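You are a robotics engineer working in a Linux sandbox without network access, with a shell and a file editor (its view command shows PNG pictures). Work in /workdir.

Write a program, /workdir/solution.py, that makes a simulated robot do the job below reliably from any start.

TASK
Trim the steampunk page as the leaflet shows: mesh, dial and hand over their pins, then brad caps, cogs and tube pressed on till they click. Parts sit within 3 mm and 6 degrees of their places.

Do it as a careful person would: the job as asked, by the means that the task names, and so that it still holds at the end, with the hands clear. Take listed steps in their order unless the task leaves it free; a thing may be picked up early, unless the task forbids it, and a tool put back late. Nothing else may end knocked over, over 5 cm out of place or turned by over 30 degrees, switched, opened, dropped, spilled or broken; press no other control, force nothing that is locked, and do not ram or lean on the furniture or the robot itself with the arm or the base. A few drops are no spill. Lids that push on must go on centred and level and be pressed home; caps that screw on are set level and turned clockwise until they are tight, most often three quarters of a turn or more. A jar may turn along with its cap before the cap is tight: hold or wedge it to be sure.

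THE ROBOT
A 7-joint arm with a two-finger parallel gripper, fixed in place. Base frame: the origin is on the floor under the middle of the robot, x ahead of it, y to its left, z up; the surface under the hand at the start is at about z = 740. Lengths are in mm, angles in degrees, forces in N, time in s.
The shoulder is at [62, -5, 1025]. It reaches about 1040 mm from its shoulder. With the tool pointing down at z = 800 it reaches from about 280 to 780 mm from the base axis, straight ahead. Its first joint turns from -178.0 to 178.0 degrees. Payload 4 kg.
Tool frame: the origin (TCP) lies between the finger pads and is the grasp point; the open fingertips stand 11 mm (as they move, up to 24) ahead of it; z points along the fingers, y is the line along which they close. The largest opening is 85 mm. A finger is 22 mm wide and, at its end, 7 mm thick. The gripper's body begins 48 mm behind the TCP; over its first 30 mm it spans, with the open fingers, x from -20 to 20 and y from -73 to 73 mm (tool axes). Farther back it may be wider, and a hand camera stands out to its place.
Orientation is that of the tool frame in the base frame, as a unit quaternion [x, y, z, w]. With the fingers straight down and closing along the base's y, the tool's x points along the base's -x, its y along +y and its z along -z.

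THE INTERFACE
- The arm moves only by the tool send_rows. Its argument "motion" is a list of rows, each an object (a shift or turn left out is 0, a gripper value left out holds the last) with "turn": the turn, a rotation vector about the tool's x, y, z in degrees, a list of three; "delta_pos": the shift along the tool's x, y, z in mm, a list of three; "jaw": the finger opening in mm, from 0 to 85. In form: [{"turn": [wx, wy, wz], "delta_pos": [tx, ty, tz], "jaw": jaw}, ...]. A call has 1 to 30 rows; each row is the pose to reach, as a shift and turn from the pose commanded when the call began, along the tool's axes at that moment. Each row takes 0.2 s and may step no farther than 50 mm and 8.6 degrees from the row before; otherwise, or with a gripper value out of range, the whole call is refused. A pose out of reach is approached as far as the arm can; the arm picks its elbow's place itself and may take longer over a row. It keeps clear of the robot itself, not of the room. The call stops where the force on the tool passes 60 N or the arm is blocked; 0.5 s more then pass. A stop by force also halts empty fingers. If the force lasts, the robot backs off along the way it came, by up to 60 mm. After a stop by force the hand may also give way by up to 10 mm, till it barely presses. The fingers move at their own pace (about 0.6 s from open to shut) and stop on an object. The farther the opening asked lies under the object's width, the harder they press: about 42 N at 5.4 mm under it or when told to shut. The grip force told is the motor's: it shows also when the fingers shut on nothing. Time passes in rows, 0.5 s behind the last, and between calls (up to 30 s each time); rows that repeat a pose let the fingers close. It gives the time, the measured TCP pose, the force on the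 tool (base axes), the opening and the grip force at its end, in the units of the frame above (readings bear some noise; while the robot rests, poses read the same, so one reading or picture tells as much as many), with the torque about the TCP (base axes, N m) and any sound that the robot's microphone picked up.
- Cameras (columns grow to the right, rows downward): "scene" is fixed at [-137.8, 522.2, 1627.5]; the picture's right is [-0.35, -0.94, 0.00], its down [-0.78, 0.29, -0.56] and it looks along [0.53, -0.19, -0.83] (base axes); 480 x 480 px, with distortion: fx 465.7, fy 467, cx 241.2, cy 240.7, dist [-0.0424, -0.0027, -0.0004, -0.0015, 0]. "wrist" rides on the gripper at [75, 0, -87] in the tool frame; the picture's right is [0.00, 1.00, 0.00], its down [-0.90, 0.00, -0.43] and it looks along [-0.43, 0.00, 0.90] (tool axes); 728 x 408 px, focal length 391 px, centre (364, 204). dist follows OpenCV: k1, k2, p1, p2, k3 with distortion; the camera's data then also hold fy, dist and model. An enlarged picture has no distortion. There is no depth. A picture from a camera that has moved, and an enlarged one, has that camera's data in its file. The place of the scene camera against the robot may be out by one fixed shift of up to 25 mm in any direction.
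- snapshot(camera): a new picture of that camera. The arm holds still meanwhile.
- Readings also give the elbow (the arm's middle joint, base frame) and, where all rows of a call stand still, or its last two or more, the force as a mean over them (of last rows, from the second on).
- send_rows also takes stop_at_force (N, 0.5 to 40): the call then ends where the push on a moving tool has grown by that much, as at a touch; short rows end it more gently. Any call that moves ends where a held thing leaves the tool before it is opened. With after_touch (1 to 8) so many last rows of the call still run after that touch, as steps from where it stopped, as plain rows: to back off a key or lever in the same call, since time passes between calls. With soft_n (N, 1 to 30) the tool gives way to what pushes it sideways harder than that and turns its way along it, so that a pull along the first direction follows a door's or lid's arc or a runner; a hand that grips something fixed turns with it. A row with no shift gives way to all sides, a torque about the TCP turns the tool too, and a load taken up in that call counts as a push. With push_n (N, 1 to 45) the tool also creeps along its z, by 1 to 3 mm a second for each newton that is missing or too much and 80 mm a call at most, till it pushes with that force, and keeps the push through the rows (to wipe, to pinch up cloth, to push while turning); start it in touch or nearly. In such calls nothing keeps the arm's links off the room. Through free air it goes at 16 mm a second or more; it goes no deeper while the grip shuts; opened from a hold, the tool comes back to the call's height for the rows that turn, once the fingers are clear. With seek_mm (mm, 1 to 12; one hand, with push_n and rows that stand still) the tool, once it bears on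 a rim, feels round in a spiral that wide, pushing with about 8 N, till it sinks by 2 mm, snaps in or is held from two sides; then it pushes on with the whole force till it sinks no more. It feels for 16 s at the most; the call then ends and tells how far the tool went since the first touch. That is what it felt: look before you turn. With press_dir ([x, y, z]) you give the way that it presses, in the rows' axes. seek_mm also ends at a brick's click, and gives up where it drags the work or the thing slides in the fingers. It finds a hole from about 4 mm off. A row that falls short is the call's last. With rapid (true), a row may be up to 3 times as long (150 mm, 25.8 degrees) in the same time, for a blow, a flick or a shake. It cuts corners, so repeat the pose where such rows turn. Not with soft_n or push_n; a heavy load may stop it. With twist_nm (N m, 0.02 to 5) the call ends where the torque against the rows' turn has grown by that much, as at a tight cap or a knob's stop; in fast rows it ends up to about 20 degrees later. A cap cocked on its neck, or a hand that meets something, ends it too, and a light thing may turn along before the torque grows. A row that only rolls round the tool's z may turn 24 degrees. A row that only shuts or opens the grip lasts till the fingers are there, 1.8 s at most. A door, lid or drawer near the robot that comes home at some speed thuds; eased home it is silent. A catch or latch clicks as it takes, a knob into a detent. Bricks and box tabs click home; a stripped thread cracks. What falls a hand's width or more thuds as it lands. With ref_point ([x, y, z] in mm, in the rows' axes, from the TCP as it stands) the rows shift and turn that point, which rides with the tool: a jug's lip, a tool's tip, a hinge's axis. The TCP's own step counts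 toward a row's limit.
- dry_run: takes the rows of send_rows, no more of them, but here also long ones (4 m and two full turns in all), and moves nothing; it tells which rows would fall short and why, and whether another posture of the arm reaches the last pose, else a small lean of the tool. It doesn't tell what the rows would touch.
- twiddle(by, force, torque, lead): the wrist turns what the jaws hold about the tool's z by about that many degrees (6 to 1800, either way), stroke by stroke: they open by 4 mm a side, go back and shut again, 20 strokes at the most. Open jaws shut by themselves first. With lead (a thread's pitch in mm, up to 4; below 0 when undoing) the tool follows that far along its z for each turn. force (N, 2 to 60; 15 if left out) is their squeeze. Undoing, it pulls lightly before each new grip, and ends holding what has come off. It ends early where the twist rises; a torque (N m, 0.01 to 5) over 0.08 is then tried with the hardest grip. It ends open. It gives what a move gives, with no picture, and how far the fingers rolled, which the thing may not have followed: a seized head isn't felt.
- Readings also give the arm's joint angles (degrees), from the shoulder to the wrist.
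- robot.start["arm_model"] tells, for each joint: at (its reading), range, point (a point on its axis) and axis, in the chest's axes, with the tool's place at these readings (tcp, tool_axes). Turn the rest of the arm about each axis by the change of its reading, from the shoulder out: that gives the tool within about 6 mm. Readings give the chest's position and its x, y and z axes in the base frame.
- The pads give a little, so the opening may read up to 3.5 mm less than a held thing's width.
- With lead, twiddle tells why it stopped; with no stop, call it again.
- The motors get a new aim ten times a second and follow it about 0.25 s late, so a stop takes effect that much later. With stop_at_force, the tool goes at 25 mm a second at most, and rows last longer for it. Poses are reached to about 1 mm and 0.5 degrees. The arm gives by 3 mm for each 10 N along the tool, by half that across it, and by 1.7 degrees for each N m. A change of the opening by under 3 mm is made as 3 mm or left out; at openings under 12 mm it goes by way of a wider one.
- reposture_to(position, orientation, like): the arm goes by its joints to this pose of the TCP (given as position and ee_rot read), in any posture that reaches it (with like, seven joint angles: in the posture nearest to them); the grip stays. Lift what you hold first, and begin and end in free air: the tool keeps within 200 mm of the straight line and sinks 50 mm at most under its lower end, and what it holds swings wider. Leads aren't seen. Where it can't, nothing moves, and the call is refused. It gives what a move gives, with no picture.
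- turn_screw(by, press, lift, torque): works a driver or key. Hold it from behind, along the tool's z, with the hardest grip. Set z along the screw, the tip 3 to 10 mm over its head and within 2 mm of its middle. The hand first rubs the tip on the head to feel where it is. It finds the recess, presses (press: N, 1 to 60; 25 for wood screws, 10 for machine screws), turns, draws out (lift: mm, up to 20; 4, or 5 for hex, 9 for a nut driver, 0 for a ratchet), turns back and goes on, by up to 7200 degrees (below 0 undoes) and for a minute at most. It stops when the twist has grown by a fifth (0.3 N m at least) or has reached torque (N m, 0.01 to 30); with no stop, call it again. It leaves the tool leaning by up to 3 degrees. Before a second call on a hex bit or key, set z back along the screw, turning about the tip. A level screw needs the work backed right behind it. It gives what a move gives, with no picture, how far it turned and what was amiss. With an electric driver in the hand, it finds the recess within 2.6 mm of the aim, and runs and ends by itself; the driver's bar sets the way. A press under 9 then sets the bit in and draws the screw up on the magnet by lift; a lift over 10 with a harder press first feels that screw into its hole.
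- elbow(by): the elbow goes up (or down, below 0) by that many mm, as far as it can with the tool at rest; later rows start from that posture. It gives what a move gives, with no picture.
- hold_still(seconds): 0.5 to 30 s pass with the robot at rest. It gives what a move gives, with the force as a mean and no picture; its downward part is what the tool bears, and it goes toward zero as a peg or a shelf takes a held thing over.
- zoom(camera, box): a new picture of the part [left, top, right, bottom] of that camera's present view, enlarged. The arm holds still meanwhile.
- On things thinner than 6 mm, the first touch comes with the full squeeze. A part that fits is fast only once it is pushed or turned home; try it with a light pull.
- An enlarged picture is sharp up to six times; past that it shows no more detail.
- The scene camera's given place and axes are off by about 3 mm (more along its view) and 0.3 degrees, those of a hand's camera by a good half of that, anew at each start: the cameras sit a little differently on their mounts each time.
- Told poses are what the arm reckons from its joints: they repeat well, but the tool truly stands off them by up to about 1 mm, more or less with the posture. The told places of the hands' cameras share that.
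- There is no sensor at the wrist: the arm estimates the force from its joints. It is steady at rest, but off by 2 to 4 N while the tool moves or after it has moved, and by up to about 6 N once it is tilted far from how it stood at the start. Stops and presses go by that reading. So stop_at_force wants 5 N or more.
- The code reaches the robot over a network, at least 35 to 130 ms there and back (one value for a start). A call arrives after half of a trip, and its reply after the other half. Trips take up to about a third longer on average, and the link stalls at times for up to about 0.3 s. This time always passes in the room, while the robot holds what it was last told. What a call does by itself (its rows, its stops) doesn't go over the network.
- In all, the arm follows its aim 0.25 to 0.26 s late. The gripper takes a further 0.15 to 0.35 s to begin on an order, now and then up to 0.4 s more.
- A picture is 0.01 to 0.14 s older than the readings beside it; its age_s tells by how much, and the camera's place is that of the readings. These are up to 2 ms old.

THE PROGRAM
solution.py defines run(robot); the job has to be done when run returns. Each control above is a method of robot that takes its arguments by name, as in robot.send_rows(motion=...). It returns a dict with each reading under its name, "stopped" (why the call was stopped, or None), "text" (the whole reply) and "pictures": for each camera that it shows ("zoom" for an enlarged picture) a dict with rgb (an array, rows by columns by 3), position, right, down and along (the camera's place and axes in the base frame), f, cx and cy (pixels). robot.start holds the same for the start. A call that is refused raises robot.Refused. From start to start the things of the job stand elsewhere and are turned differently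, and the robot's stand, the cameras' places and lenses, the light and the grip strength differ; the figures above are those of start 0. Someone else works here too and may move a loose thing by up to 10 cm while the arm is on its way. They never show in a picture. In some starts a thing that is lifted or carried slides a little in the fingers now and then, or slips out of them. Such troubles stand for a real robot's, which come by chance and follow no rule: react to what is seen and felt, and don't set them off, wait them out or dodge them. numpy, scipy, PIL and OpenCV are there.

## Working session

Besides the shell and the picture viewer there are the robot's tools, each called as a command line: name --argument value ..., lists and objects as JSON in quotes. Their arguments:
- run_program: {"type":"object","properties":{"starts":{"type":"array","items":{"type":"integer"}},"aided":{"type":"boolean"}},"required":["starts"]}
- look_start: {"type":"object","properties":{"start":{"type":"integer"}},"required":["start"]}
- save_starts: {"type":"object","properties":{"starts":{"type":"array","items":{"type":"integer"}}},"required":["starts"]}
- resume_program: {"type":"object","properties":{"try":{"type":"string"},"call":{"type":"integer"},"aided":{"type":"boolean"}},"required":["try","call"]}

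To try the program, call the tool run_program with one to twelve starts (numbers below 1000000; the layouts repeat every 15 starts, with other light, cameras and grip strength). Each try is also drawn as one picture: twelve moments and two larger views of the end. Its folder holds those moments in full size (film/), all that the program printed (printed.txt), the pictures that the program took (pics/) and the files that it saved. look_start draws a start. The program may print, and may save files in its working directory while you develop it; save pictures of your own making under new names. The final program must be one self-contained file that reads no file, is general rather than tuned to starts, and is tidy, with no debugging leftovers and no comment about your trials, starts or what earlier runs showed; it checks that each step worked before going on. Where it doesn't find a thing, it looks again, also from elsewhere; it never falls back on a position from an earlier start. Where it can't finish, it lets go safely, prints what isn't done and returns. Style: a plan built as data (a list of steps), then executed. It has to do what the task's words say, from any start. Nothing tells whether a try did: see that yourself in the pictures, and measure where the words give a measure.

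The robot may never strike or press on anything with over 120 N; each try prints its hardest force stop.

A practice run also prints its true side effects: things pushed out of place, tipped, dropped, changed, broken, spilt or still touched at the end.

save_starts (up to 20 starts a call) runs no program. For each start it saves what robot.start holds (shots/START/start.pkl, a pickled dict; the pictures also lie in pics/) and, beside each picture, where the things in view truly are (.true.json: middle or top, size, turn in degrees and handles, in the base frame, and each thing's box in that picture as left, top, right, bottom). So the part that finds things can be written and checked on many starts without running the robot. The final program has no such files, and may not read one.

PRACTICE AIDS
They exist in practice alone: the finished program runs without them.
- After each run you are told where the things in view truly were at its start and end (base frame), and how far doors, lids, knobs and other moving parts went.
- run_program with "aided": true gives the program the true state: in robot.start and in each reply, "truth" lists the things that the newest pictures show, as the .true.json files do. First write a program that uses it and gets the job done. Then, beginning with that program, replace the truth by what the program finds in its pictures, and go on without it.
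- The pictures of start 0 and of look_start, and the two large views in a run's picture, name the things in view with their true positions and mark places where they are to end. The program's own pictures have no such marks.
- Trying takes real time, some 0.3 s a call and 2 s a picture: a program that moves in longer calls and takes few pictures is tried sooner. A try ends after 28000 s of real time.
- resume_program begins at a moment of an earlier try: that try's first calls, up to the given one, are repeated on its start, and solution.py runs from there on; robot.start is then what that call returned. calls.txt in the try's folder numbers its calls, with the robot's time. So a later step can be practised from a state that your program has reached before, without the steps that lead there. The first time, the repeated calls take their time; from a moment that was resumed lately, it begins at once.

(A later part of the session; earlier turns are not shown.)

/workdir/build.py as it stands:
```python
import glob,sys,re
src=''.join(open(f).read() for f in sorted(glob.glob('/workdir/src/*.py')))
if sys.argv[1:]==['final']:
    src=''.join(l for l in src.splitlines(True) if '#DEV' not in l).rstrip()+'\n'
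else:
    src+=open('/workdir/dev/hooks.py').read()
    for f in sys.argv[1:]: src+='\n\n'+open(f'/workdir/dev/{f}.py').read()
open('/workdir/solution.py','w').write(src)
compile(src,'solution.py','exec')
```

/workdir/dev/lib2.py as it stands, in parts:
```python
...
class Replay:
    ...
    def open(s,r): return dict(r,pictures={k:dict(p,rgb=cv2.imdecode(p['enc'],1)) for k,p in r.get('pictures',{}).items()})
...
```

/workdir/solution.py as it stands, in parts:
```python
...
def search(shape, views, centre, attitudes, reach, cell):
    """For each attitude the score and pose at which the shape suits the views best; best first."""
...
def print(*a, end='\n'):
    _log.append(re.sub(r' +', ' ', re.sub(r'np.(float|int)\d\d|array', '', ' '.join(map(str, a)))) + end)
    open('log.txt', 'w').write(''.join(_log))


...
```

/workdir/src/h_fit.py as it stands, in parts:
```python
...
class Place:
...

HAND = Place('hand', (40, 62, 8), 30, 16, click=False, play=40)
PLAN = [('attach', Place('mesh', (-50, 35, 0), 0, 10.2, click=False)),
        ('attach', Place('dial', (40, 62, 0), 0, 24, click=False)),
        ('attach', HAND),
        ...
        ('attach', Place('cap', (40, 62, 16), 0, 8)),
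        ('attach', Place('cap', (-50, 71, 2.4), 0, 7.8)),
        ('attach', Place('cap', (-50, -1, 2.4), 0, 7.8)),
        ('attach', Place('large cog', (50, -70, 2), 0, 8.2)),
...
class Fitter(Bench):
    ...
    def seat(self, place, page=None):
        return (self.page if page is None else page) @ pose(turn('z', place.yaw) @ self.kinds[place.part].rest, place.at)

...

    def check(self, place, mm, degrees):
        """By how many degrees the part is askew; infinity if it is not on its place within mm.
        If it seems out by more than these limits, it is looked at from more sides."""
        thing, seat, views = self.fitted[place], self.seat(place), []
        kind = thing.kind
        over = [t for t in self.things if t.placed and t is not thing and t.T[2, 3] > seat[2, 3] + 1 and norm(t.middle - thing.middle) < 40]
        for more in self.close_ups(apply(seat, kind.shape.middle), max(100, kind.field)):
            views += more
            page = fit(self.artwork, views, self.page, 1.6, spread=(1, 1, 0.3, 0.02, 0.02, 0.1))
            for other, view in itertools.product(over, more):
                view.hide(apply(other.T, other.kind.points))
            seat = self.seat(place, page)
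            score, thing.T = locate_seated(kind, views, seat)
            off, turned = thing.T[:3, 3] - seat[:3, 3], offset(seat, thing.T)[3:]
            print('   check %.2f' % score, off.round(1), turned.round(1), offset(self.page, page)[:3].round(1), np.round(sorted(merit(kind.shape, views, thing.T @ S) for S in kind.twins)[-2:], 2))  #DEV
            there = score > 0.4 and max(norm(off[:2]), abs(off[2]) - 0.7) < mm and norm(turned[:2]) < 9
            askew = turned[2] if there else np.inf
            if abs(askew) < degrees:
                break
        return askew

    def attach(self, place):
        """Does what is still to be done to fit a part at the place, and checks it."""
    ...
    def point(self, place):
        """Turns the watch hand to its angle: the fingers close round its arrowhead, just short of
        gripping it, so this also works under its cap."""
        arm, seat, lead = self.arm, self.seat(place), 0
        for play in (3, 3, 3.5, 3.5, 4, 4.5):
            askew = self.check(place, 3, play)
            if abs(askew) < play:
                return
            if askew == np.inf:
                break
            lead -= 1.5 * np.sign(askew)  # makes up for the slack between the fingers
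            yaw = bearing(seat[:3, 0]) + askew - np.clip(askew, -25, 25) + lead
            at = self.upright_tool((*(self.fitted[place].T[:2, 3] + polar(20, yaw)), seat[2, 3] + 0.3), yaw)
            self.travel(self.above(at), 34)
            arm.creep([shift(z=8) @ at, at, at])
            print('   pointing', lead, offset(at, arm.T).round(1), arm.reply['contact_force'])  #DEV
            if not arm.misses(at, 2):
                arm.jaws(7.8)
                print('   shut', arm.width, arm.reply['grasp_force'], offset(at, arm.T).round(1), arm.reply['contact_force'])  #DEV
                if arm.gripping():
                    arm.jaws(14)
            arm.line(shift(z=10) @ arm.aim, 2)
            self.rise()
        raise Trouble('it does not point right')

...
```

run_program --starts '[38,40,44,54]' --aided true

```text
start 38: the program ran to its end; ended at 712 s after 424 calls; force stops 0; side effects: none; picture: runs/020_start38/film.png
truly, at the start (base frame, mm): stiffened mesh patch middle [308.0, 576.0, 758.0], turned -45.0 degrees; pocket watch dial middle [543.0, 345.0, 753.0], turned -45.0 degrees; red watch hand middle [632.0, 315.0, 753.0], turned 104.0 degrees; silver brad cap middle [426.0, 246.0, 755.0], turned -68.0 degrees; silver brad cap middle [535.0, 116.0, 746.0], turned 142.0 degrees; silver brad cap middle [345.0, 225.0, 746.0], turned -162.0 degrees; large page cog middle [109.0, 455.0, 753.0], turned 156.0 degrees; middle page cog middle [191.0, 436.0, 756.0], turned -160.0 degrees; small page cog middle [158.0, 648.0, 752.0], turned -143.0 degrees; teal glitter tube middle [274.0, 731.0, 754.0], turned -126.0 degrees; mesh-printed board page middle [378.0, 414.0, 763.0], turned -45.0 degrees; page project board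 middle [378.0, 414.0, 748.0], turned -45.0 degrees; page leaflet middle [643.0, 583.0, 873.0], turned -50.0 degrees
truly, at the end (base frame, mm): stiffened mesh patch middle [368.0, 474.0, 754.0], turned -45.0 degrees; pocket watch dial middle [456.0, 435.0, 757.0], turned -45.0 degrees; red watch hand middle [459.0, 427.0, 765.0], turned -15.0 degrees; silver brad cap middle [451.0, 430.0, 775.0], turned -33.0 degrees; silver brad cap middle [393.0, 500.0, 761.0], turned -55.0 degrees; silver brad cap middle [342.0, 449.0, 761.0], turned 131.0 degrees; large page cog middle [364.0, 329.0, 762.0], turned 75.0 degrees; middle page cog middle [364.0, 377.0, 762.0], turned -45.0 degrees; small page cog middle [398.0, 371.0, 762.0], turned -162.0 degrees; teal glitter tube middle [284.0, 384.0, 764.0], turned 135.0 degrees; mesh-printed board page middle [378.0, 414.0, 763.0], turned -45.0 degrees; page project board middle [378.0, 414.0, 748.0], turned -45.0 degrees; page leaflet middle [643.0, 583.0, 873.0], turned -50.0 degrees

start 40: the program ran to its end; ended at 737 s after 435 calls; force stops 0; side effects: none; picture: runs/020_start40/film.png
truly, at the start (base frame, mm): stiffened mesh patch middle [525.0, 340.0, 758.0], turned -90.0 degrees; pocket watch dial middle [609.0, -12.0, 752.0], turned -14.0 degrees; red watch hand middle [575.0, -110.0, 753.0], turned -114.0 degrees; silver brad cap middle [334.0, -57.0, 755.0], turned -107.0 degrees; silver brad cap middle [435.0, 30.0, 755.0], turned -115.0 degrees; silver brad cap middle [395.0, 29.0, 755.0], turned -4.0 degrees; large page cog middle [431.0, 460.0, 756.0], turned 2.0 degrees; middle page cog middle [359.0, 477.0, 756.0], turned -54.0 degrees; small page cog middle [362.0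, 389.0, 756.0], turned -179.0 degrees; teal glitter tube middle [561.0, 462.0, 756.0], turned -19.0 degrees; mesh-printed board page middle [460.0, 175.0, 763.0], turned -90.0 degrees; page project board middle [460.0, 175.0, 748.0], turned -90.0 degrees
truly, at the end (base frame, mm): stiffened mesh patch middle [495.0, 226.0, 754.0], turned 90.0 degrees; pocket watch dial middle [529.0, 135.0, 757.0], turned -90.0 degrees; red watch hand middle [526.0, 128.0, 765.0], turned -60.0 degrees; silver brad cap middle [459.0, 225.0, 761.0], turned -103.0 degrees; silver brad cap middle [522.0, 135.0, 775.0], turned -84.0 degrees; silver brad cap middle [531.0, 225.0, 761.0], turned -106.0 degrees; large page cog middle [390.0, 125.0, 762.0], turned -30.0 degrees; middle page cog middle [424.0, 159.0, 762.0], turned -90.0 degrees; small page cog middle [444.0, 131.0, 762.0], turned -10.0 degrees; teal glitter tube middle [372.0, 221.0, 764.0], turned 90.0 degrees; mesh-printed board page middle [460.0, 175.0, 763.0], turned -90.0 degrees; page project board middle [460.0, 175.0, 748.0], turned -90.0 degrees; page leaflet middle [804.0, 188.0, 873.0], turned -84.0 degrees

start 44: the program ran to its end; ended at 740 s after 432 calls; force stops 0; side effects: none; picture: runs/020_start44/film.png
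truly, at the start (base frame, mm): stiffened mesh patch middle [272.0, 612.0, 758.0], turned -45.0 degrees; pocket watch dial middle [551.0, 396.0, 753.0], turned -50.0 degrees; red watch hand middle [521.0, 454.0, 753.0], turned -36.0 degrees; silver brad cap middle [376.0, 221.0, 755.0], turned 126.0 degrees; silver brad cap middle [354.0, 250.0, 755.0], turned 58.0 degrees; silver brad cap middle [284.0, 279.0, 746.0], turned 98.0 degrees; large page cog middle [168.0, 462.0, 756.0], turned 40.0 degrees; middle page cog middle [18.0, 544.0, 752.0], turned -131.0 degrees; small page cog middle [83.0, 654.0, 747.0], turned 41.0 degrees; teal glitter tube middle [184.0, 759.0, 752.0], turned 160.0 degrees; mesh-printed board page middle [343.0, 449.0, 763.0], turned -45.0 degrees; page project board middle [343.0, 449.0, 748.0], turned -45.0 degrees
truly, at the end (base frame, mm): stiffened mesh patch middle [332.0, 510.0, 754.0], turned -45.0 degrees; pocket watch dial middle [421.0, 469.0, 757.0], turned -45.0 degrees; red watch hand middle [424.0, 462.0, 765.0], turned -14.0 degrees; silver brad cap middle [307.0, 484.0, 761.0], turned 54.0 degrees; silver brad cap middle [415.0, 465.0, 775.0], turned 85.0 degrees; silver brad cap middle [358.0, 535.0, 761.0], turned -123.0 degrees; large page cog middle [329.0, 364.0, 762.0], turned 15.0 degrees; middle page cog middle [329.0, 412.0, 762.0], turned -45.0 degrees; small page cog middle [363.0, 406.0, 762.0], turned 75.0 degrees; teal glitter tube middle [249.0, 419.0, 764.0], turned -45.0 degrees; mesh-printed board page middle [343.0, 449.0, 763.0], turned -45.0 degrees; page project board middle [343.0, 449.0, 748.0], turned -45.0 degrees; page leaflet middle [499.0, 752.0, 873.0], turned -62.0 degrees

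start 54: the program ran to its end; ended at 792 s after 469 calls; force stops 0; side effects: none; picture: runs/020_start54/film.png
truly, at the start (base frame, mm): stiffened mesh patch middle [237.0, 647.0, 758.0], turned -45.0 degrees; pocket watch dial middle [526.0, 441.0, 753.0], turned 152.0 degrees; red watch hand middle [489.0, 376.0, 753.0], turned -43.0 degrees; silver brad cap middle [187.0, 373.0, 746.0], turned 23.0 degrees; silver brad cap middle [480.0, 299.0, 755.0], turned 127.0 degrees; silver brad cap middle [433.0, 319.0, 755.0], turned 180.0 degrees; large page cog middle [37.0, 576.0, 756.0], turned -136.0 degrees; middle page cog middle [11.0, 653.0, 747.0], turned 143.0 degrees; small page cog middle [114.0, 465.0, 754.0], turned 72.0 degrees; teal glitter tube middle [235.0, 829.0, 747.0], turned 177.0 degrees; mesh-printed board page middle [308.0, 484.0, 763.0], turned -45.0 degrees; page project board middle [308.0, 484.0, 748.0], turned -45.0 degrees
truly, at the end (base frame, mm): stiffened mesh patch middle [297.0, 545.0, 754.0], turned -45.0 degrees; pocket watch dial middle [385.0, 505.0, 757.0], turned -45.0 degrees; red watch hand middle [388.0, 498.0, 765.0], turned -16.0 degrees; silver brad cap middle [271.0, 519.0, 761.0], turned 7.0 degrees; silver brad cap middle [322.0, 570.0, 761.0], turned 50.0 degrees; silver brad cap middle [380.0, 500.0, 775.0], turned 149.0 degrees; large page cog middle [293.0, 400.0, 762.0], turned -165.0 degrees; middle page cog middle [293.0, 447.0, 762.0], turned -45.0 degrees; small page cog middle [327.0, 441.0, 762.0], turned -125.0 degrees; teal glitter tube middle [213.0, 455.0, 764.0], turned 135.0 degrees; mesh-printed board page middle [307.0, 485.0, 763.0], turned -45.0 degrees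; page project board middle [308.0, 484.0, 748.0], turned -45.0 degrees; page leaflet middle [433.0, 798.0, 873.0], turned -46.0 degrees
```

```bash
cd /workdir && for s in 38 40 44 54; do echo "--- $s"; grep "TROUBLE\|Stopped\|Not done\|trimmed\|hunch\|pointing\|shut\|shove" runs/020_start$s/log.txt | cut -c1-150; done; cat dev/tr.py dev/calls.py; OMP_NUM_THREADS=1 python dev/tr.py 019_start37 'dial' | head -20; OMP_NUM_THREADS=1 python dev/tr.py 019_start37 'mesh patch' | head -20; OMP_NUM_THREADS=1 python dev/tr.py 019_start32 'mesh patch' | head -20
```

```text
--- 38
 pointing -1.5 [ 0.7 -0.1 0.4 -0. -0.2 -0.1] [-1.1, 0.6, 3.1]
 shut 7.3 0.0 [ 0.8 -0.1 0.1 -0. -0.2 -0.1] [-1.0, 0.8, 3.5]
The page is trimmed.
--- 40
TROUBLE the fingers missed it
The page is trimmed.
--- 44
TROUBLE the fingers missed it
The page is trimmed.
--- 54
 hunch small cog 0.17 [-124. -148. 3.]
TROUBLE it did not go onto its place
 shove 23.09 30.0 [[-327.0, 200.0, -6.0], [-309.0, 181.0, -6.0]]
 shoved [-1.7 0.4 -0.3 0.3 0. -0. ] [-0.9, 2.5, 2.1]
The page is trimmed.
exec(open('/workdir/dev/lib2.py').read())
st,log=tape(sys.argv[1]); last={}; lo,hi=(map(int,sys.argv[3:5]) if sys.argv[3:] else (0,1e9))
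for i,(nm,kw,r) in enumerate(log):
    if isinstance(r,dict) and r.get('truth'):
        x=[(tuple(t['centre']),t.get('yaw'),t.get('tilt')) for t in r['truth'] if sys.argv[2] in t['name']]
        if x and x!=last and lo<=i<=hi: print(i,r.get('t'),nm,[k for k in kw if k!='motion'],x,r.get('gripper_width')); last=x
exec(open('/workdir/dev/lib2.py').read())
st,log=tape(sys.argv[1]); lo,hi=map(int,sys.argv[2:4]); names=sys.argv[4:]
for i in range(lo,hi+1):
    nm,kw,r=log[i]
    if 'position' not in r: print(i,nm); continue
    tr=[(t['centre'],t.get('yaw'),t.get('tilt')) for t in r.get('truth') or [] if any(n in t['name'] for n in names) and norm(np.array(t['centre'][:2])-r['position'][:2])<45]
    print(i,r['t'],len(kw.get('motion',[])),{k:v for k,v in kw.items() if k not in('motion','press_dir')},np.round(r['position'],1),np.round(Rot.from_quat(r['ee_rot']).as_euler('xyz',degrees=True),1),r['contact_force'],r['gripper_width'],r.get('heard',''),tr)
0 None snapshot ['camera'] [((612.0, 268.0, 751.0), -128.0, 12)] None
89 187.9 send_rows ['stop_at_force'] [((626.0, 202.0, 744.0), -117.0, 0)] 66.0
122 255.4 send_rows [] [((627.0, 202.0, 744.0), -117.0, 0)] 54.8
123 256.9 send_rows [] [((627.0, 202.0, 752.0), -117.0, 0)] 54.8
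124 258.6 send_rows [] [((627.0, 202.0, 802.0), -117.0, 0)] 54.8
125 261.9 send_rows [] [((385.0, 435.0, 802.0), -45.0, 0)] 54.8
126 264.5 send_rows ['stop_at_force'] [((385.0, 434.0, 792.0), -45.0, 1)] 54.8
128 None snapshot ['camera'] [((385.0, 434.0, 793.0), -45.0, 1)] None
129 266.0 send_rows [] [((385.0, 435.0, 788.0), -45.0, 0)] 54.8
130 272.4 send_rows ['stop_at_force'] [((386.0, 434.0, 757.0), -45.0, 0)] 54.8
156 319.1 send_rows ['stop_at_force'] [((386.0, 435.0, 757.0), -45.0, 0)] 11.6
296 577.0 send_rows [] [((385.0, 434.0, 757.0), -45.0, 0)] 20.8
306 593.0 send_rows ['push_n', 'press_dir'] [((386.0, 434.0, 757.0), -45.0, 0)] 0.0
307 594.9 send_rows ['push_n', 'press_dir'] [((386.0, 435.0, 757.0), -45.0, 0)] 0.0
308 596.7 send_rows ['push_n', 'press_dir'] [((385.0, 435.0, 757.0), -45.0, 0)] 0.0
384 746.4 send_rows ['push_n', 'press_dir'] [((386.0, 435.0, 757.0), -45.0, 0)] 0.0
0 None snapshot ['camera'] [((237.0, 576.0, 758.0), -45.0, 0)] None
37 80.6 send_rows [] [((237.0, 576.0, 766.0), -45.0, 0)] 50.2
38 82.0 send_rows [] [((237.0, 576.0, 803.0), -45.0, 0)] 50.2
39 86.1 send_rows [] [((272.0, 521.0, 758.0), -145.0, 5)] 45.2
40 88.6 send_rows [] [((272.0, 521.0, 758.0), -145.0, 0)] 85.1
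64 140.3 send_rows [] [((273.0, 520.0, 758.0), -146.0, 1)] 50.2
65 141.7 send_rows [] [((273.0, 520.0, 765.0), -146.0, 1)] 50.2
66 143.1 send_rows [] [((273.0, 520.0, 802.0), -146.0, 1)] 50.2
67 146.8 send_rows [] [((296.0, 473.0, 801.0), 135.0, 1)] 50.2
68 152.6 send_rows ['stop_at_force'] [((297.0, 474.0, 777.0), 135.0, 1)] 50.2
71 154.3 send_rows [] [((297.0, 473.0, 773.0), 135.0, 0)] 50.2
72 157.5 send_rows ['stop_at_force'] [((297.0, 474.0, 756.0), 135.0, 0)] 50.2
73 159.1 send_rows [] [((297.0, 474.0, 754.0), 135.0, 0)] 57.1
0 None snapshot ['camera'] [((272.0, 612.0, 758.0), -45.0, 0)] None
37 77.5 send_rows [] [((272.0, 611.0, 765.0), -45.0, 0)] 50.0
38 78.9 send_rows [] [((272.0, 611.0, 803.0), -45.0, 0)] 50.0
39 80.4 send_rows [] [((280.0, 598.0, 758.0), -67.0, 0)] 43.9
60 119.7 send_rows [] [((280.0, 598.0, 758.0), -66.0, 0)] 50.0
61 121.1 send_rows [] [((280.0, 598.0, 766.0), -66.0, 0)] 50.0
62 122.4 send_rows [] [((280.0, 598.0, 803.0), -66.0, 0)] 50.0
63 124.2 send_rows [] [((332.0, 509.0, 803.0), -45.0, 0)] 50.0
64 130.1 send_rows ['stop_at_force'] [((332.0, 509.0, 777.0), -45.0, 0)] 50.0
67 131.5 send_rows [] [((333.0, 509.0, 772.0), -45.0, 0)] 50.0
68 134.3 send_rows ['stop_at_force'] [((333.0, 509.0, 757.0), -45.0, 0)] 50.0
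69 135.6 send_rows [] [((333.0, 509.0, 754.0), -45.0, 0)] 56.9
337 625.0 send_rows [] [((333.0, 510.0, 754.0), -45.0, 0)] 18.0
```

```bash
cd /workdir && grep -n "" runs/020_start54/log.txt | cut -c1-170 | sed -n '/TROUBLE/,+0p' ; grep -n "" runs/020_start54/log.txt | cut -c1-170 | awk '/attach large cog/{f=1} f' | head -120
```

```text
151:TROUBLE it did not go onto its place
96:== attach large cog 383.6 28
97: close large cog 0.85 [-256.1 -126.9 3. ] tilt 0
98: grip cost 0.64 ((0.0), (0.0), (24.6), ([ 0. , 0. , -2.89]), (4.2), (6.2))
99: pre 0.84 [-0.2 0. 0. 0. 0.1 -0. ]
100: gripped [ 0.5 0.3 0. -0.1 -0.1 -0.2] 13.6 21.4 [-0.8, 1.5, 0.6]
101: gauge 0.81 [0.1 0.3 0.3] [0.1 0.1 0.3]
102: page 0.75 [ 0. 0.2 -0.1 -0. -0. 0. ]
103: down [-0.2 0.3 1.2] [0.1, 0.3, 3.4]
104: check 0.85 [0.1 0.1 1.3] [ 0. -0.1 0. ] [ 0.1 0.2 -0.1] [0.61 0.85]
105: ! stopped in row 15: the force on the tool changed by as much [1.0, 1.5, 1.7]
106: touch [ 0.2 -0.3 3.5] [1.0, 1.5, 1.7]
107: push 10 [-0.1 0.1 -0.4] [1.1, 0.5, 10.0]
108: push 17 [ 0. 0.1 -0.6] [0.2, -0.1, 17.8]
109: ! snap [0.9, -1.2, 25.0]
110: push 24 [-0.3 -0.2 -1.3] [0.9, -1.2, 25.0]
111: eased [-0.4 -0.2 -0.8] [1.1, 0.8, 0.7]
112:== attach middle cog 444.9 31
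113: close middle cog 0.78 [-329.5 -90.6 -6.4] tilt 0
114: grip cost 0.64 ((0.0), (0.0), (24.6), ([ 0. , 0. , -2.89]), (3.7), (6.2))
115: pre 0.85 [-0.3 0.1 0.2 0.2 0.2 0.1]
116: gripped [-0.1 -0. 0.2 -0.1 0.1 0. ] 14.0 21.3 [-1.1, 1.2, -0.2]
117: gauge 0.73 [0.7 0.1 0.1] [-0. -0.2 0.1]
118: page 0.80 [-0.3 0.2 0. 0. -0. 0.1]
119: ! stopped in row 13: the force on the tool changed by as much [-0.6, 1.1, 1.5]
120: down [-0.1 0.5 1. ] [-0.6, 1.1, 1.5]
121: check 0.83 [-0.1 0.2 1.4] [0. 0. 0.2] [-0.2 0.3 -0.2] [0.73 0.83]
122: ! stopped in row 16: the force on the tool changed by as much [-0.2, 0.1, 2.2]
123: touch [0.1 0.4 3.6] [-0.2, 0.1, 2.2]
124: push 10 [ 0.1 -0. -0.4] [0.0, -0.6, 10.0]
125: push 17 [-0.1 -0.2 -0.7] [-0.5, 0.6, 16.2]
126: ! snap [-1.7, -2.2, 25.4]
127: push 24 [-0.2 -0.6 -1.7] [-1.7, -2.2, 25.4]
128: eased [-0.2 -0.6 -1. ] [-0.5, 0.4, 1.7]
129:== attach small cog 509.7 35
130: close small cog 0.52 [-123.9 -150. -0.3] tilt 35
131: close small cog 0.43 [-123.8 -149.9 -0. ] tilt 38
132: grip cost 1.56 ((35.0), (0.0), (24.6), ([ 0. , 0. , -2.89]), (2.6), (6.2))
133: pre 0.49 [0.4 0.3 0. 0. 0. 0.5]
134: gripped [-0.3 0.2 0.1 0.1 -0.1 0.1] 13.6 22.1 [-0.6, 1.4, 1.2]
135: gauge 0.60 [-1.3 -0.2 -1.2] [ 7.4 -11.3 -0.5]
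136: page 0.86 [-0. 0.6 -0.2 0. 0. 0. ]
137: ! stopped in row 13: the force on the tool changed by as much [0.0, 0.9, 1.5]
138: down [0.4 0.1 4. ] [0.0, 0.9, 1.5]
139: gauge 0.59 [0.4 0.2 0. ] [ 0.2 -0. 0. ]
140: page 0.85 [-0.3 0.4 -0.2 -0. 0. -0. ]
141: ! stopped in row 13: the force on the tool changed by as much [0.0, 1.0, 1.1]
142: down [-0.2 0.2 4. ] [0.0, 1.0, 1.1]
143: gauge 0.59 [-0.4 -0.1 -0.1] [ 0.1 -0.1 0. ]
144: page 0.85 [-0.4 -0.2 -0.2 0. 0. -0. ]
145: ! stopped in row 13: the force on the tool changed by as much [0.1, 1.4, 1.4]
146: down [ 0.4 -0. 3.8] [0.1, 1.4, 1.4]
147: gauge 0.62 [0.3 0.1 0. ] [ 0.1 -0. -0. ]
148: page 0.86 [-0.5 -0.2 -0.1 0. 0. -0. ]
149: ! stopped in row 13: the force on the tool changed by as much [0.0, 0.9, 0.8]
150: down [0.1 0.1 3.9] [0.0, 0.9, 0.8]
151:TROUBLE it did not go onto its place
152: gauge 0.73 [-0.2 0.2 1.3] [-4.4 6. -0.1]
153: close small cog 0.73 [149.5 -21. 3. ] tilt 0
154: grip cost 0.64 ((0.0), (0.0), (24.6), ([ 0. , 0. , -2.89]), (4.2), (6.2))
155: elbow [ 71. 45. 40. 95. -34. 53. -84.] [164.9, 281.0, 1320.1] [-0.5 -0.4 -0.1 -0.2 -0. -0.1] [ 53. 40. 10. 94. -8. 47. -105.] [228.9, 212.9, 1345.9]
156: pre 0.74 [-0.1 -0.2 -0.1 -0. -0.1 -0.1]
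157: gripped [ 0.1 -0. -0.3 -0.2 -0.1 0.2] 13.6 20.3 [-0.2, 0.3, 0.4]
158: elbow [ 30. 54. -53. 89. 47. 61. 80.] [353.9, 162.1, 1279.0] [-0.2 -0.1 -0.3 -0.2 -0.1 0. ] [ 49. 43. -15. 90. 14. 49. 105.] [249.0, 211.1, 1336.0]
159: gauge 0.60 [ 0.1 -0.4 0. ] [0.5 0.4 0.5]
160: page 0.89 [-0.4 -0.2 -0. 0. -0. -0. ]
161: down [-0.1 0.2 1.2] [-0.3, 0.0, 3.9]
162: check 0.60 [0.1 0.2 1.1] [-0.3 -0.2 0.2] [-0.2 -0.3 0.2] [0.6]
163: ! stopped in row 15: the force on the tool changed by as much [0.3, 0.3, 1.3]
164: touch [0.1 0. 3.5] [0.3, 0.3, 1.3]
165: push 10 [-0.1 0.1 -0.4] [0.1, 0.4, 9.9]
166: push 17 [ 0. 0.1 -0.5] [0.0, -0.5, 18.1]
167: ! snap [-1.1, -1.1, 24.6]
168: push 24 [-0.1 -0.3 -1.4] [-1.1, -1.1, 24.6]
169: eased [-0.2 -0.7 -0.9] [-0.3, 1.8, 2.0]
170:== attach tube 649.3 39
171: close tube 0.58 [-295. 192.1 -6.1] tilt 90
172: grip cost 5.00 None
173: grip cost 9.00 None
174: grip cost 9.00 None
175: shove 23.09 30.0 [[-327.0, 200.0, -6.0], [-309.0, 181.0, -6.0]]
176: ! stopped in row 26: the force on the tool changed by as much [-0.9, 2.5, 2.1]
177: shoved [-1.7 0.4 -0.3 0.3 0. -0. ] [-0.9, 2.5, 2.1]
178: close tube 0.71 [-283.3 178.9 -6.3] tilt 90
179: grip cost 4.82 ((50.0), (0.0), (64), ([-10. , -0. , -0.78]), (3.6), (10.4))
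180: pre 0.64 [-0. -0.6 0.2 -0. -0. 0. ]
181: gripped [ 0.5 -0.1 -0.5 0.2 -0. -0.2] 58.0 20.3 [-0.3, 1.0, 0.7]
182: gauge 0.68 [-0.3 0.3 0.3] [-0.1 -0. -0. ]
183: page 0.75 [-0.6 -0.2 0. 0. 0. 0. ]
184: down [-0.3 0.2 -0.3] [-0.5, 0.8, 1.0]
185: check 0.78 [-0.8 -0.1 -0.5] [ 0.2 -0.2 -0. ] [-0.4 0. 0. ] [0.72]
186: elbow [ 99. 45. 46. 99. -39. 54. -82.] [19.0, 298.1, 1318.9] [ 0. -0.4 0.3 -0. -0.1 -0.1] [ 80. 39. 13. 98. -12. 45. -106.] [113.0, 257.9, 1353.1]
187: touch [ 0.9 0.5 -0.7] [0.5, -0.3, 5.7]
188: push 10 [-0.3 0.1 -0.1] [0.3, -0.8, 11.1]
189: push 17 [-0.3 0.3 -0.2] [-0.2, -1.4, 18.2]
190: ! snap [-0.4, -0.6, 24.5]
191: push 24 [-0.1 0.3 -0.2] [-0.4, -0.6, 24.5]
192: eased [0.4 0. 0.4] [0.6, 0.8, 2.2]
193: elbow [ 19. 39. -46. 76. 7. 71. 77.] [309.0, 77.1, 1355.0] [ 0.4 0.4 -1.1 0. 0.2 0.1] [ 35. 32. -14. 76. -13. 72. 92.] [247.9, 124.1, 1381.0]
194:== point hand 753.0 47
195: check 0.88 [-0.1 -0.1 0.1] [-0.6 -0.8 -0.7] [-0.2 0.2 -0.2] [0.74]
196:== final 756.7 48
197: check 0.85 [ 0.6 -0. -0.3] [ 0. -0.1 -0. ] [-0.4 0.3 -0. ] [0.68 0.8 ]
198: check 0.90 [ 0.3 -0.2 0.3] [-0.1 0.1 0.2] [-0.5 0.4 0. ] [0.86 0.9 ]
199: check 0.84 [-0.2 -0.2 0.2] [-1.8 -0.4 -0.5] [-0.5 0.2 -0.2] [0.71]
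200: check 0.81 [ 0. -0.1 0.3] [ 0.3 -0.3 -0. ] [-0.3 0.4 -0.2] [0.78]
201: check 0.75 [-0.1 -0.1 -0.2] [-0.6 0.9 0. ] [-0.5 0.2 -0. ] [0.74]
202: check 0.77 [-0.1 -0.1 -0.2] [-1. 1. 0.] [-0.5 0.3 -0.1] [0.76]
203: check 0.83 [0. 0. 0.2] [-0.1 0.1 0.1] [-0.4 0.2 -0.1] [0.59 0.82]
204: check 0.63 [-0.2 0.2 0.2] [0.2 0. 0.4] [-0.4 0.2 -0.3] [0.56 0.63]
205: check 0.67 [-0. 0. 0.1] [-0.1 -0.1 0.4] [-0.5 0.1 0.1] [0.67]
206: check 0.77 [0.1 0.2 0. ] [-0. 0.2 0. ] [-0.5 0.2 -0.1] [0.71]
207:The page is trimmed.
```

```bash
cd /workdir && for s in 40 44; do grep -B6 -A8 "TROUBLE" runs/020_start$s/log.txt | cut -c1-170; echo; done; grep -B8 -A8 "pointing" runs/020_start38/log.txt | cut -c1-170
```

```text
 check 0.81 [ 0.1 0.4 -0. ] [ 0.6 -0.8 -1.8] [ 0.1 0.3 -0.1] [0.78]
== attach cap 215.8 23
 close cap 0.80 [144.8 -24.9 2.6] tilt 1
 grip cost 0.52 ((1.0), (0.0), (24.6), ([ 0. , 0. , -3.59]), (1.7), (1.2))
 pre 0.85 [-0.1 0.5 -0. 0. -0. 0. ]
 gripped [ 0.5 -0.2 0.2 -0.1 -0. -0.1] 7.3 0.0 [-0.6, 1.7, 2.1]
TROUBLE the fingers missed it
 close cap -0.20 [151.7 -24.6 2. ] tilt 0
 elbow [ 23. 17. 46. 92. -3. 72. -68.] [181.9, 44.0, 1425.0] [ 0.1 0.1 -0.2 0. 0.1 0. ] [ 9. 15. 27. 92. 3. 72. -74.] [170.9, 12.0, 1429.8]
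 seen large cog 0.58 [-286. -29. 3.]
 seen middle cog 0.55 [-303. -101. 3.]
 seen tube 0.67 [-286. 100. 3.]
 seen small cog 0.56 [-214. -97. 3.]
 seen cap 0.63 [189. -82. 2.]
 seen cap 0.63 [145. -65. 2.]

== attach cap 215.4 24
 close cap 0.66 [ 149.4 -133.2 2. ] tilt 0
 grip cost 0.60 ((0.0), (0.0), (24.6), ([ 0. , 0. , -3.59]), (1.2), (0.7))
 elbow [ 67. 34. 38. 117. -32. 40. 0.] [158.1, 215.9, 1372.9] [-0. 0.1 0.7 -0.2 0.1 0.1] [ 51. 30. 15. 117. -13. 35. -19.] [198.0, 163.2, 1387.0]
 pre 0.88 [-0.3 0.6 -0. 0. 0. 0. ]
 gripped [-0.5 0.4 -0.1 -0.3 0.1 0.1] 7.8 0.0 [-1.8, 1.1, -1.1]
TROUBLE the fingers missed it
 close cap -0.16 [ 151. -146.8 3.6] tilt 62
 seen large cog 0.61 [-133. -115. 3.]
 seen middle cog 0.45 [-297. -164. -6.]
 seen tube 0.62 [-333. 109. -6.]
 seen small cog 0.58 [-329. -40. -6.]
 seen cap 0.65 [191. -91. 2.]
 seen cap 0.64 [ 80. -162. -7.]
 seen cap 0.62 [ 185. -137. 2.]

 push 17 [ 0. 0.6 -0.7] [-1.3, -0.7, 17.6]
 ! snap [-0.5, -1.3, 25.2]
 push 24 [-0. 0.6 -0.8] [-0.5, -1.3, 25.2]
 eased [-0.1 -0.3 0.1] [0.3, -0.1, 2.4]
 elbow [ 8. 41. -47. 74. 9. 75. 86.] [329.1, 30.0, 1347.1] [-0.4 -0.2 -0.8 -0.1 -0. 0. ] [ 19. 35. -23. 74. -7. 76. 98.] [288.2, 72.9, 1371.1]
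== point hand 646.2 41
 check 0.79 [ 0.4 -0.2 0.2] [ 2.1 -0.1 3.6] [-0.3 0.2 -0.2] [0.64]
 check 0.71 [ 0.2 0.1 -0. ] [ 2. -1.7 4.2] [-0.1 0.2 0.2] [0.57]
 pointing -1.5 [ 0.7 -0.1 0.4 -0. -0.2 -0.1] [-1.1, 0.6, 3.1]
 shut 7.3 0.0 [ 0.8 -0.1 0.1 -0. -0.2 -0.1] [-1.0, 0.8, 3.5]
 check 0.90 [-0.5 -0.1 0.4] [ 0.2 0.1 -0.2] [0.1 0.1 0.1] [0.82]
== final 670.5 42
 check 0.85 [ 0.2 -0.5 -0.4] [-0.1 -0.4 -0.2] [ 0.1 0.2 -0. ] [0.7 0.82]
 check 0.87 [0.2 0.5 0.4] [ 0.1 -0.2 -0.2] [-0.1 0.1 0.1] [0.83 0.87]
 check 0.87 [-0.3 -0.3 0.6] [ 0. -0.1 0.1] [-0.3 -0. -0.1] [0.79]
 check 0.88 [0. 0. 0.4] [ 0.4 -0.5 0. ] [-0.2 0.1 -0.1] [0.88]
 check 0.76 [ 0. -0.1 -0.2] [-0.5 -0.9 0. ] [-0.1 0.2 -0.3] [0.75]
```

```bash
cd /workdir && cp -r src src_bak_020 && python - <<'EOF'
import re
p='src/h_fit.py'
s=open(p).read()
s=s.replace("""HAND = Place('hand', (40, 62, 8), 30, 16, click=False, play=40)
PLAN = [('attach', Place('mesh', (-50, 35, 0), 0, 10.2, click=False)),
""","""MESH = Place('mesh', (-50, 35, 0), 0, 10.2, click=False)
HAND = Place('hand', (40, 62, 8), 30, 16, click=False, play=40)
PLAN = [('attach', MESH),
""")
s=s.replace("""        ('attach', Place('cap', (-50, 71, 2.4), 0, 7.8)),
""","""        ('attach', MESH),  # only looked at, if it still lies right
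        ('attach', Place('cap', (-50, 71, 2.4), 0, 7.8)),
""")
s=s.replace('''    def check(self, place, mm, degrees):''','''    def covering(self, place):
        """The parts that have been put on top of the one at the place."""
        return [thing for other, thing in self.fitted.items()
                if other.at[2] > place.at[2] + 1 and math.dist(other.at[:2], place.at[:2]) < 40]

    def check(self, place, mm, degrees):''')
s=s.replace("""        over = [t for t in self.things if t.placed and t is not thing and t.T[2, 3] > seat[2, 3] + 1 and norm(t.middle - thing.middle) < 40]
""","")
s=s.replace("itertools.product(over, more)","itertools.product(self.covering(place), more)")
s=s.replace("""        for play in (3, 3, 3.5, 3.5, 4, 4.5):
            askew = self.check(place, 3, play)
""","""        for play in (3, 3, 3.5, 3.5, 4, 4.5):
            askew = self.check(place, 3, play) if place in self.fitted else np.inf
""")
s=s.replace("""            if askew == np.inf:
                break
            lead""","""            if askew == np.inf:
                if not self.covering(place):
                    self.attach(place)
                continue
            lead""")
open(p,'w').write(s)
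EOF
python build.py final && python - <<'EOF'
import ast,re,collections
src=open('/workdir/solution.py').read(); t=ast.parse(src)
words=collections.Counter(re.findall(r'[A-Za-z_]\w*',src))
print('once:',[w for w,c in words.items() if c==1 and re.search(r'(def |class |import |^)'+w+r'\b|self\.'+w+r'\b.*=',src,re.M)])
# params with defaults never passed
calls=collections.defaultdict(list)
for n in ast.walk(t):
    if isinstance(n,ast.Call):
        nm=n.func.attr if isinstance(n.func,ast.Attribute) else getattr(n.func,'id',None)
        calls[nm].append(n)
for n in ast.walk(t):
    if isinstance(n,ast.FunctionDef):
        args=[a.arg for a in n.args.args if a.arg!='self']
        used={x.id for x in ast.walk(n) if isinstance(x,ast.Name) and isinstance(x.ctx,ast.Load)}
        stored={x.id for x in ast.walk(n) if isinstance(x,ast.Name) and isinstance(x.ctx,ast.Store)}
        if set(args)-used: print('unused arg',n.name,set(args)-used)
        if stored-used-{'_'}: print('unused local',n.name,stored-used-{'_'})
        for k,a in list(enumerate(args))[len(args)-len(n.args.defaults):]:
            if n.name!='__init__' and not any(len(c.args)>k or any(kw.arg in(a,None) for kw in c.keywords) or any(isinstance(x,ast.Starred) for x in c.args) for c in calls[n.name]): print('never passed',n.name,a)
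        top={m.name for m in t.body if isinstance(m,(ast.FunctionDef,ast.ClassDef))}|{'field','norm','inv'}
        if (stored|set(args))&top: print('shadows',n.name,(stored|set(args))&top)
print(len(src.splitlines()), max(map(len,src.splitlines())), sum(len(l)>130 for l in src.splitlines()))
EOF
```

```text
once: ['Rotation', '__post_init__']
never passed fit prior
unused local agreement {'normal', 'target'}
unused local locate_page {'score'}
unused local locate_held {'score', 'bonus'}
unused local holds {'y'}
never passed line closed
shadows line {'run'}
never passed lathe centre
shadows match {'shift'}
never passed solve margin
never passed creep force
shadows snap {'field'}
unused local leaflet {'n'}
shadows look {'field'}
unused local calibrate {'score'}
shadows close_ups {'field'}
unused local put_on {'attempt'}
unused local shove {'cost'}
1656 160 16
```

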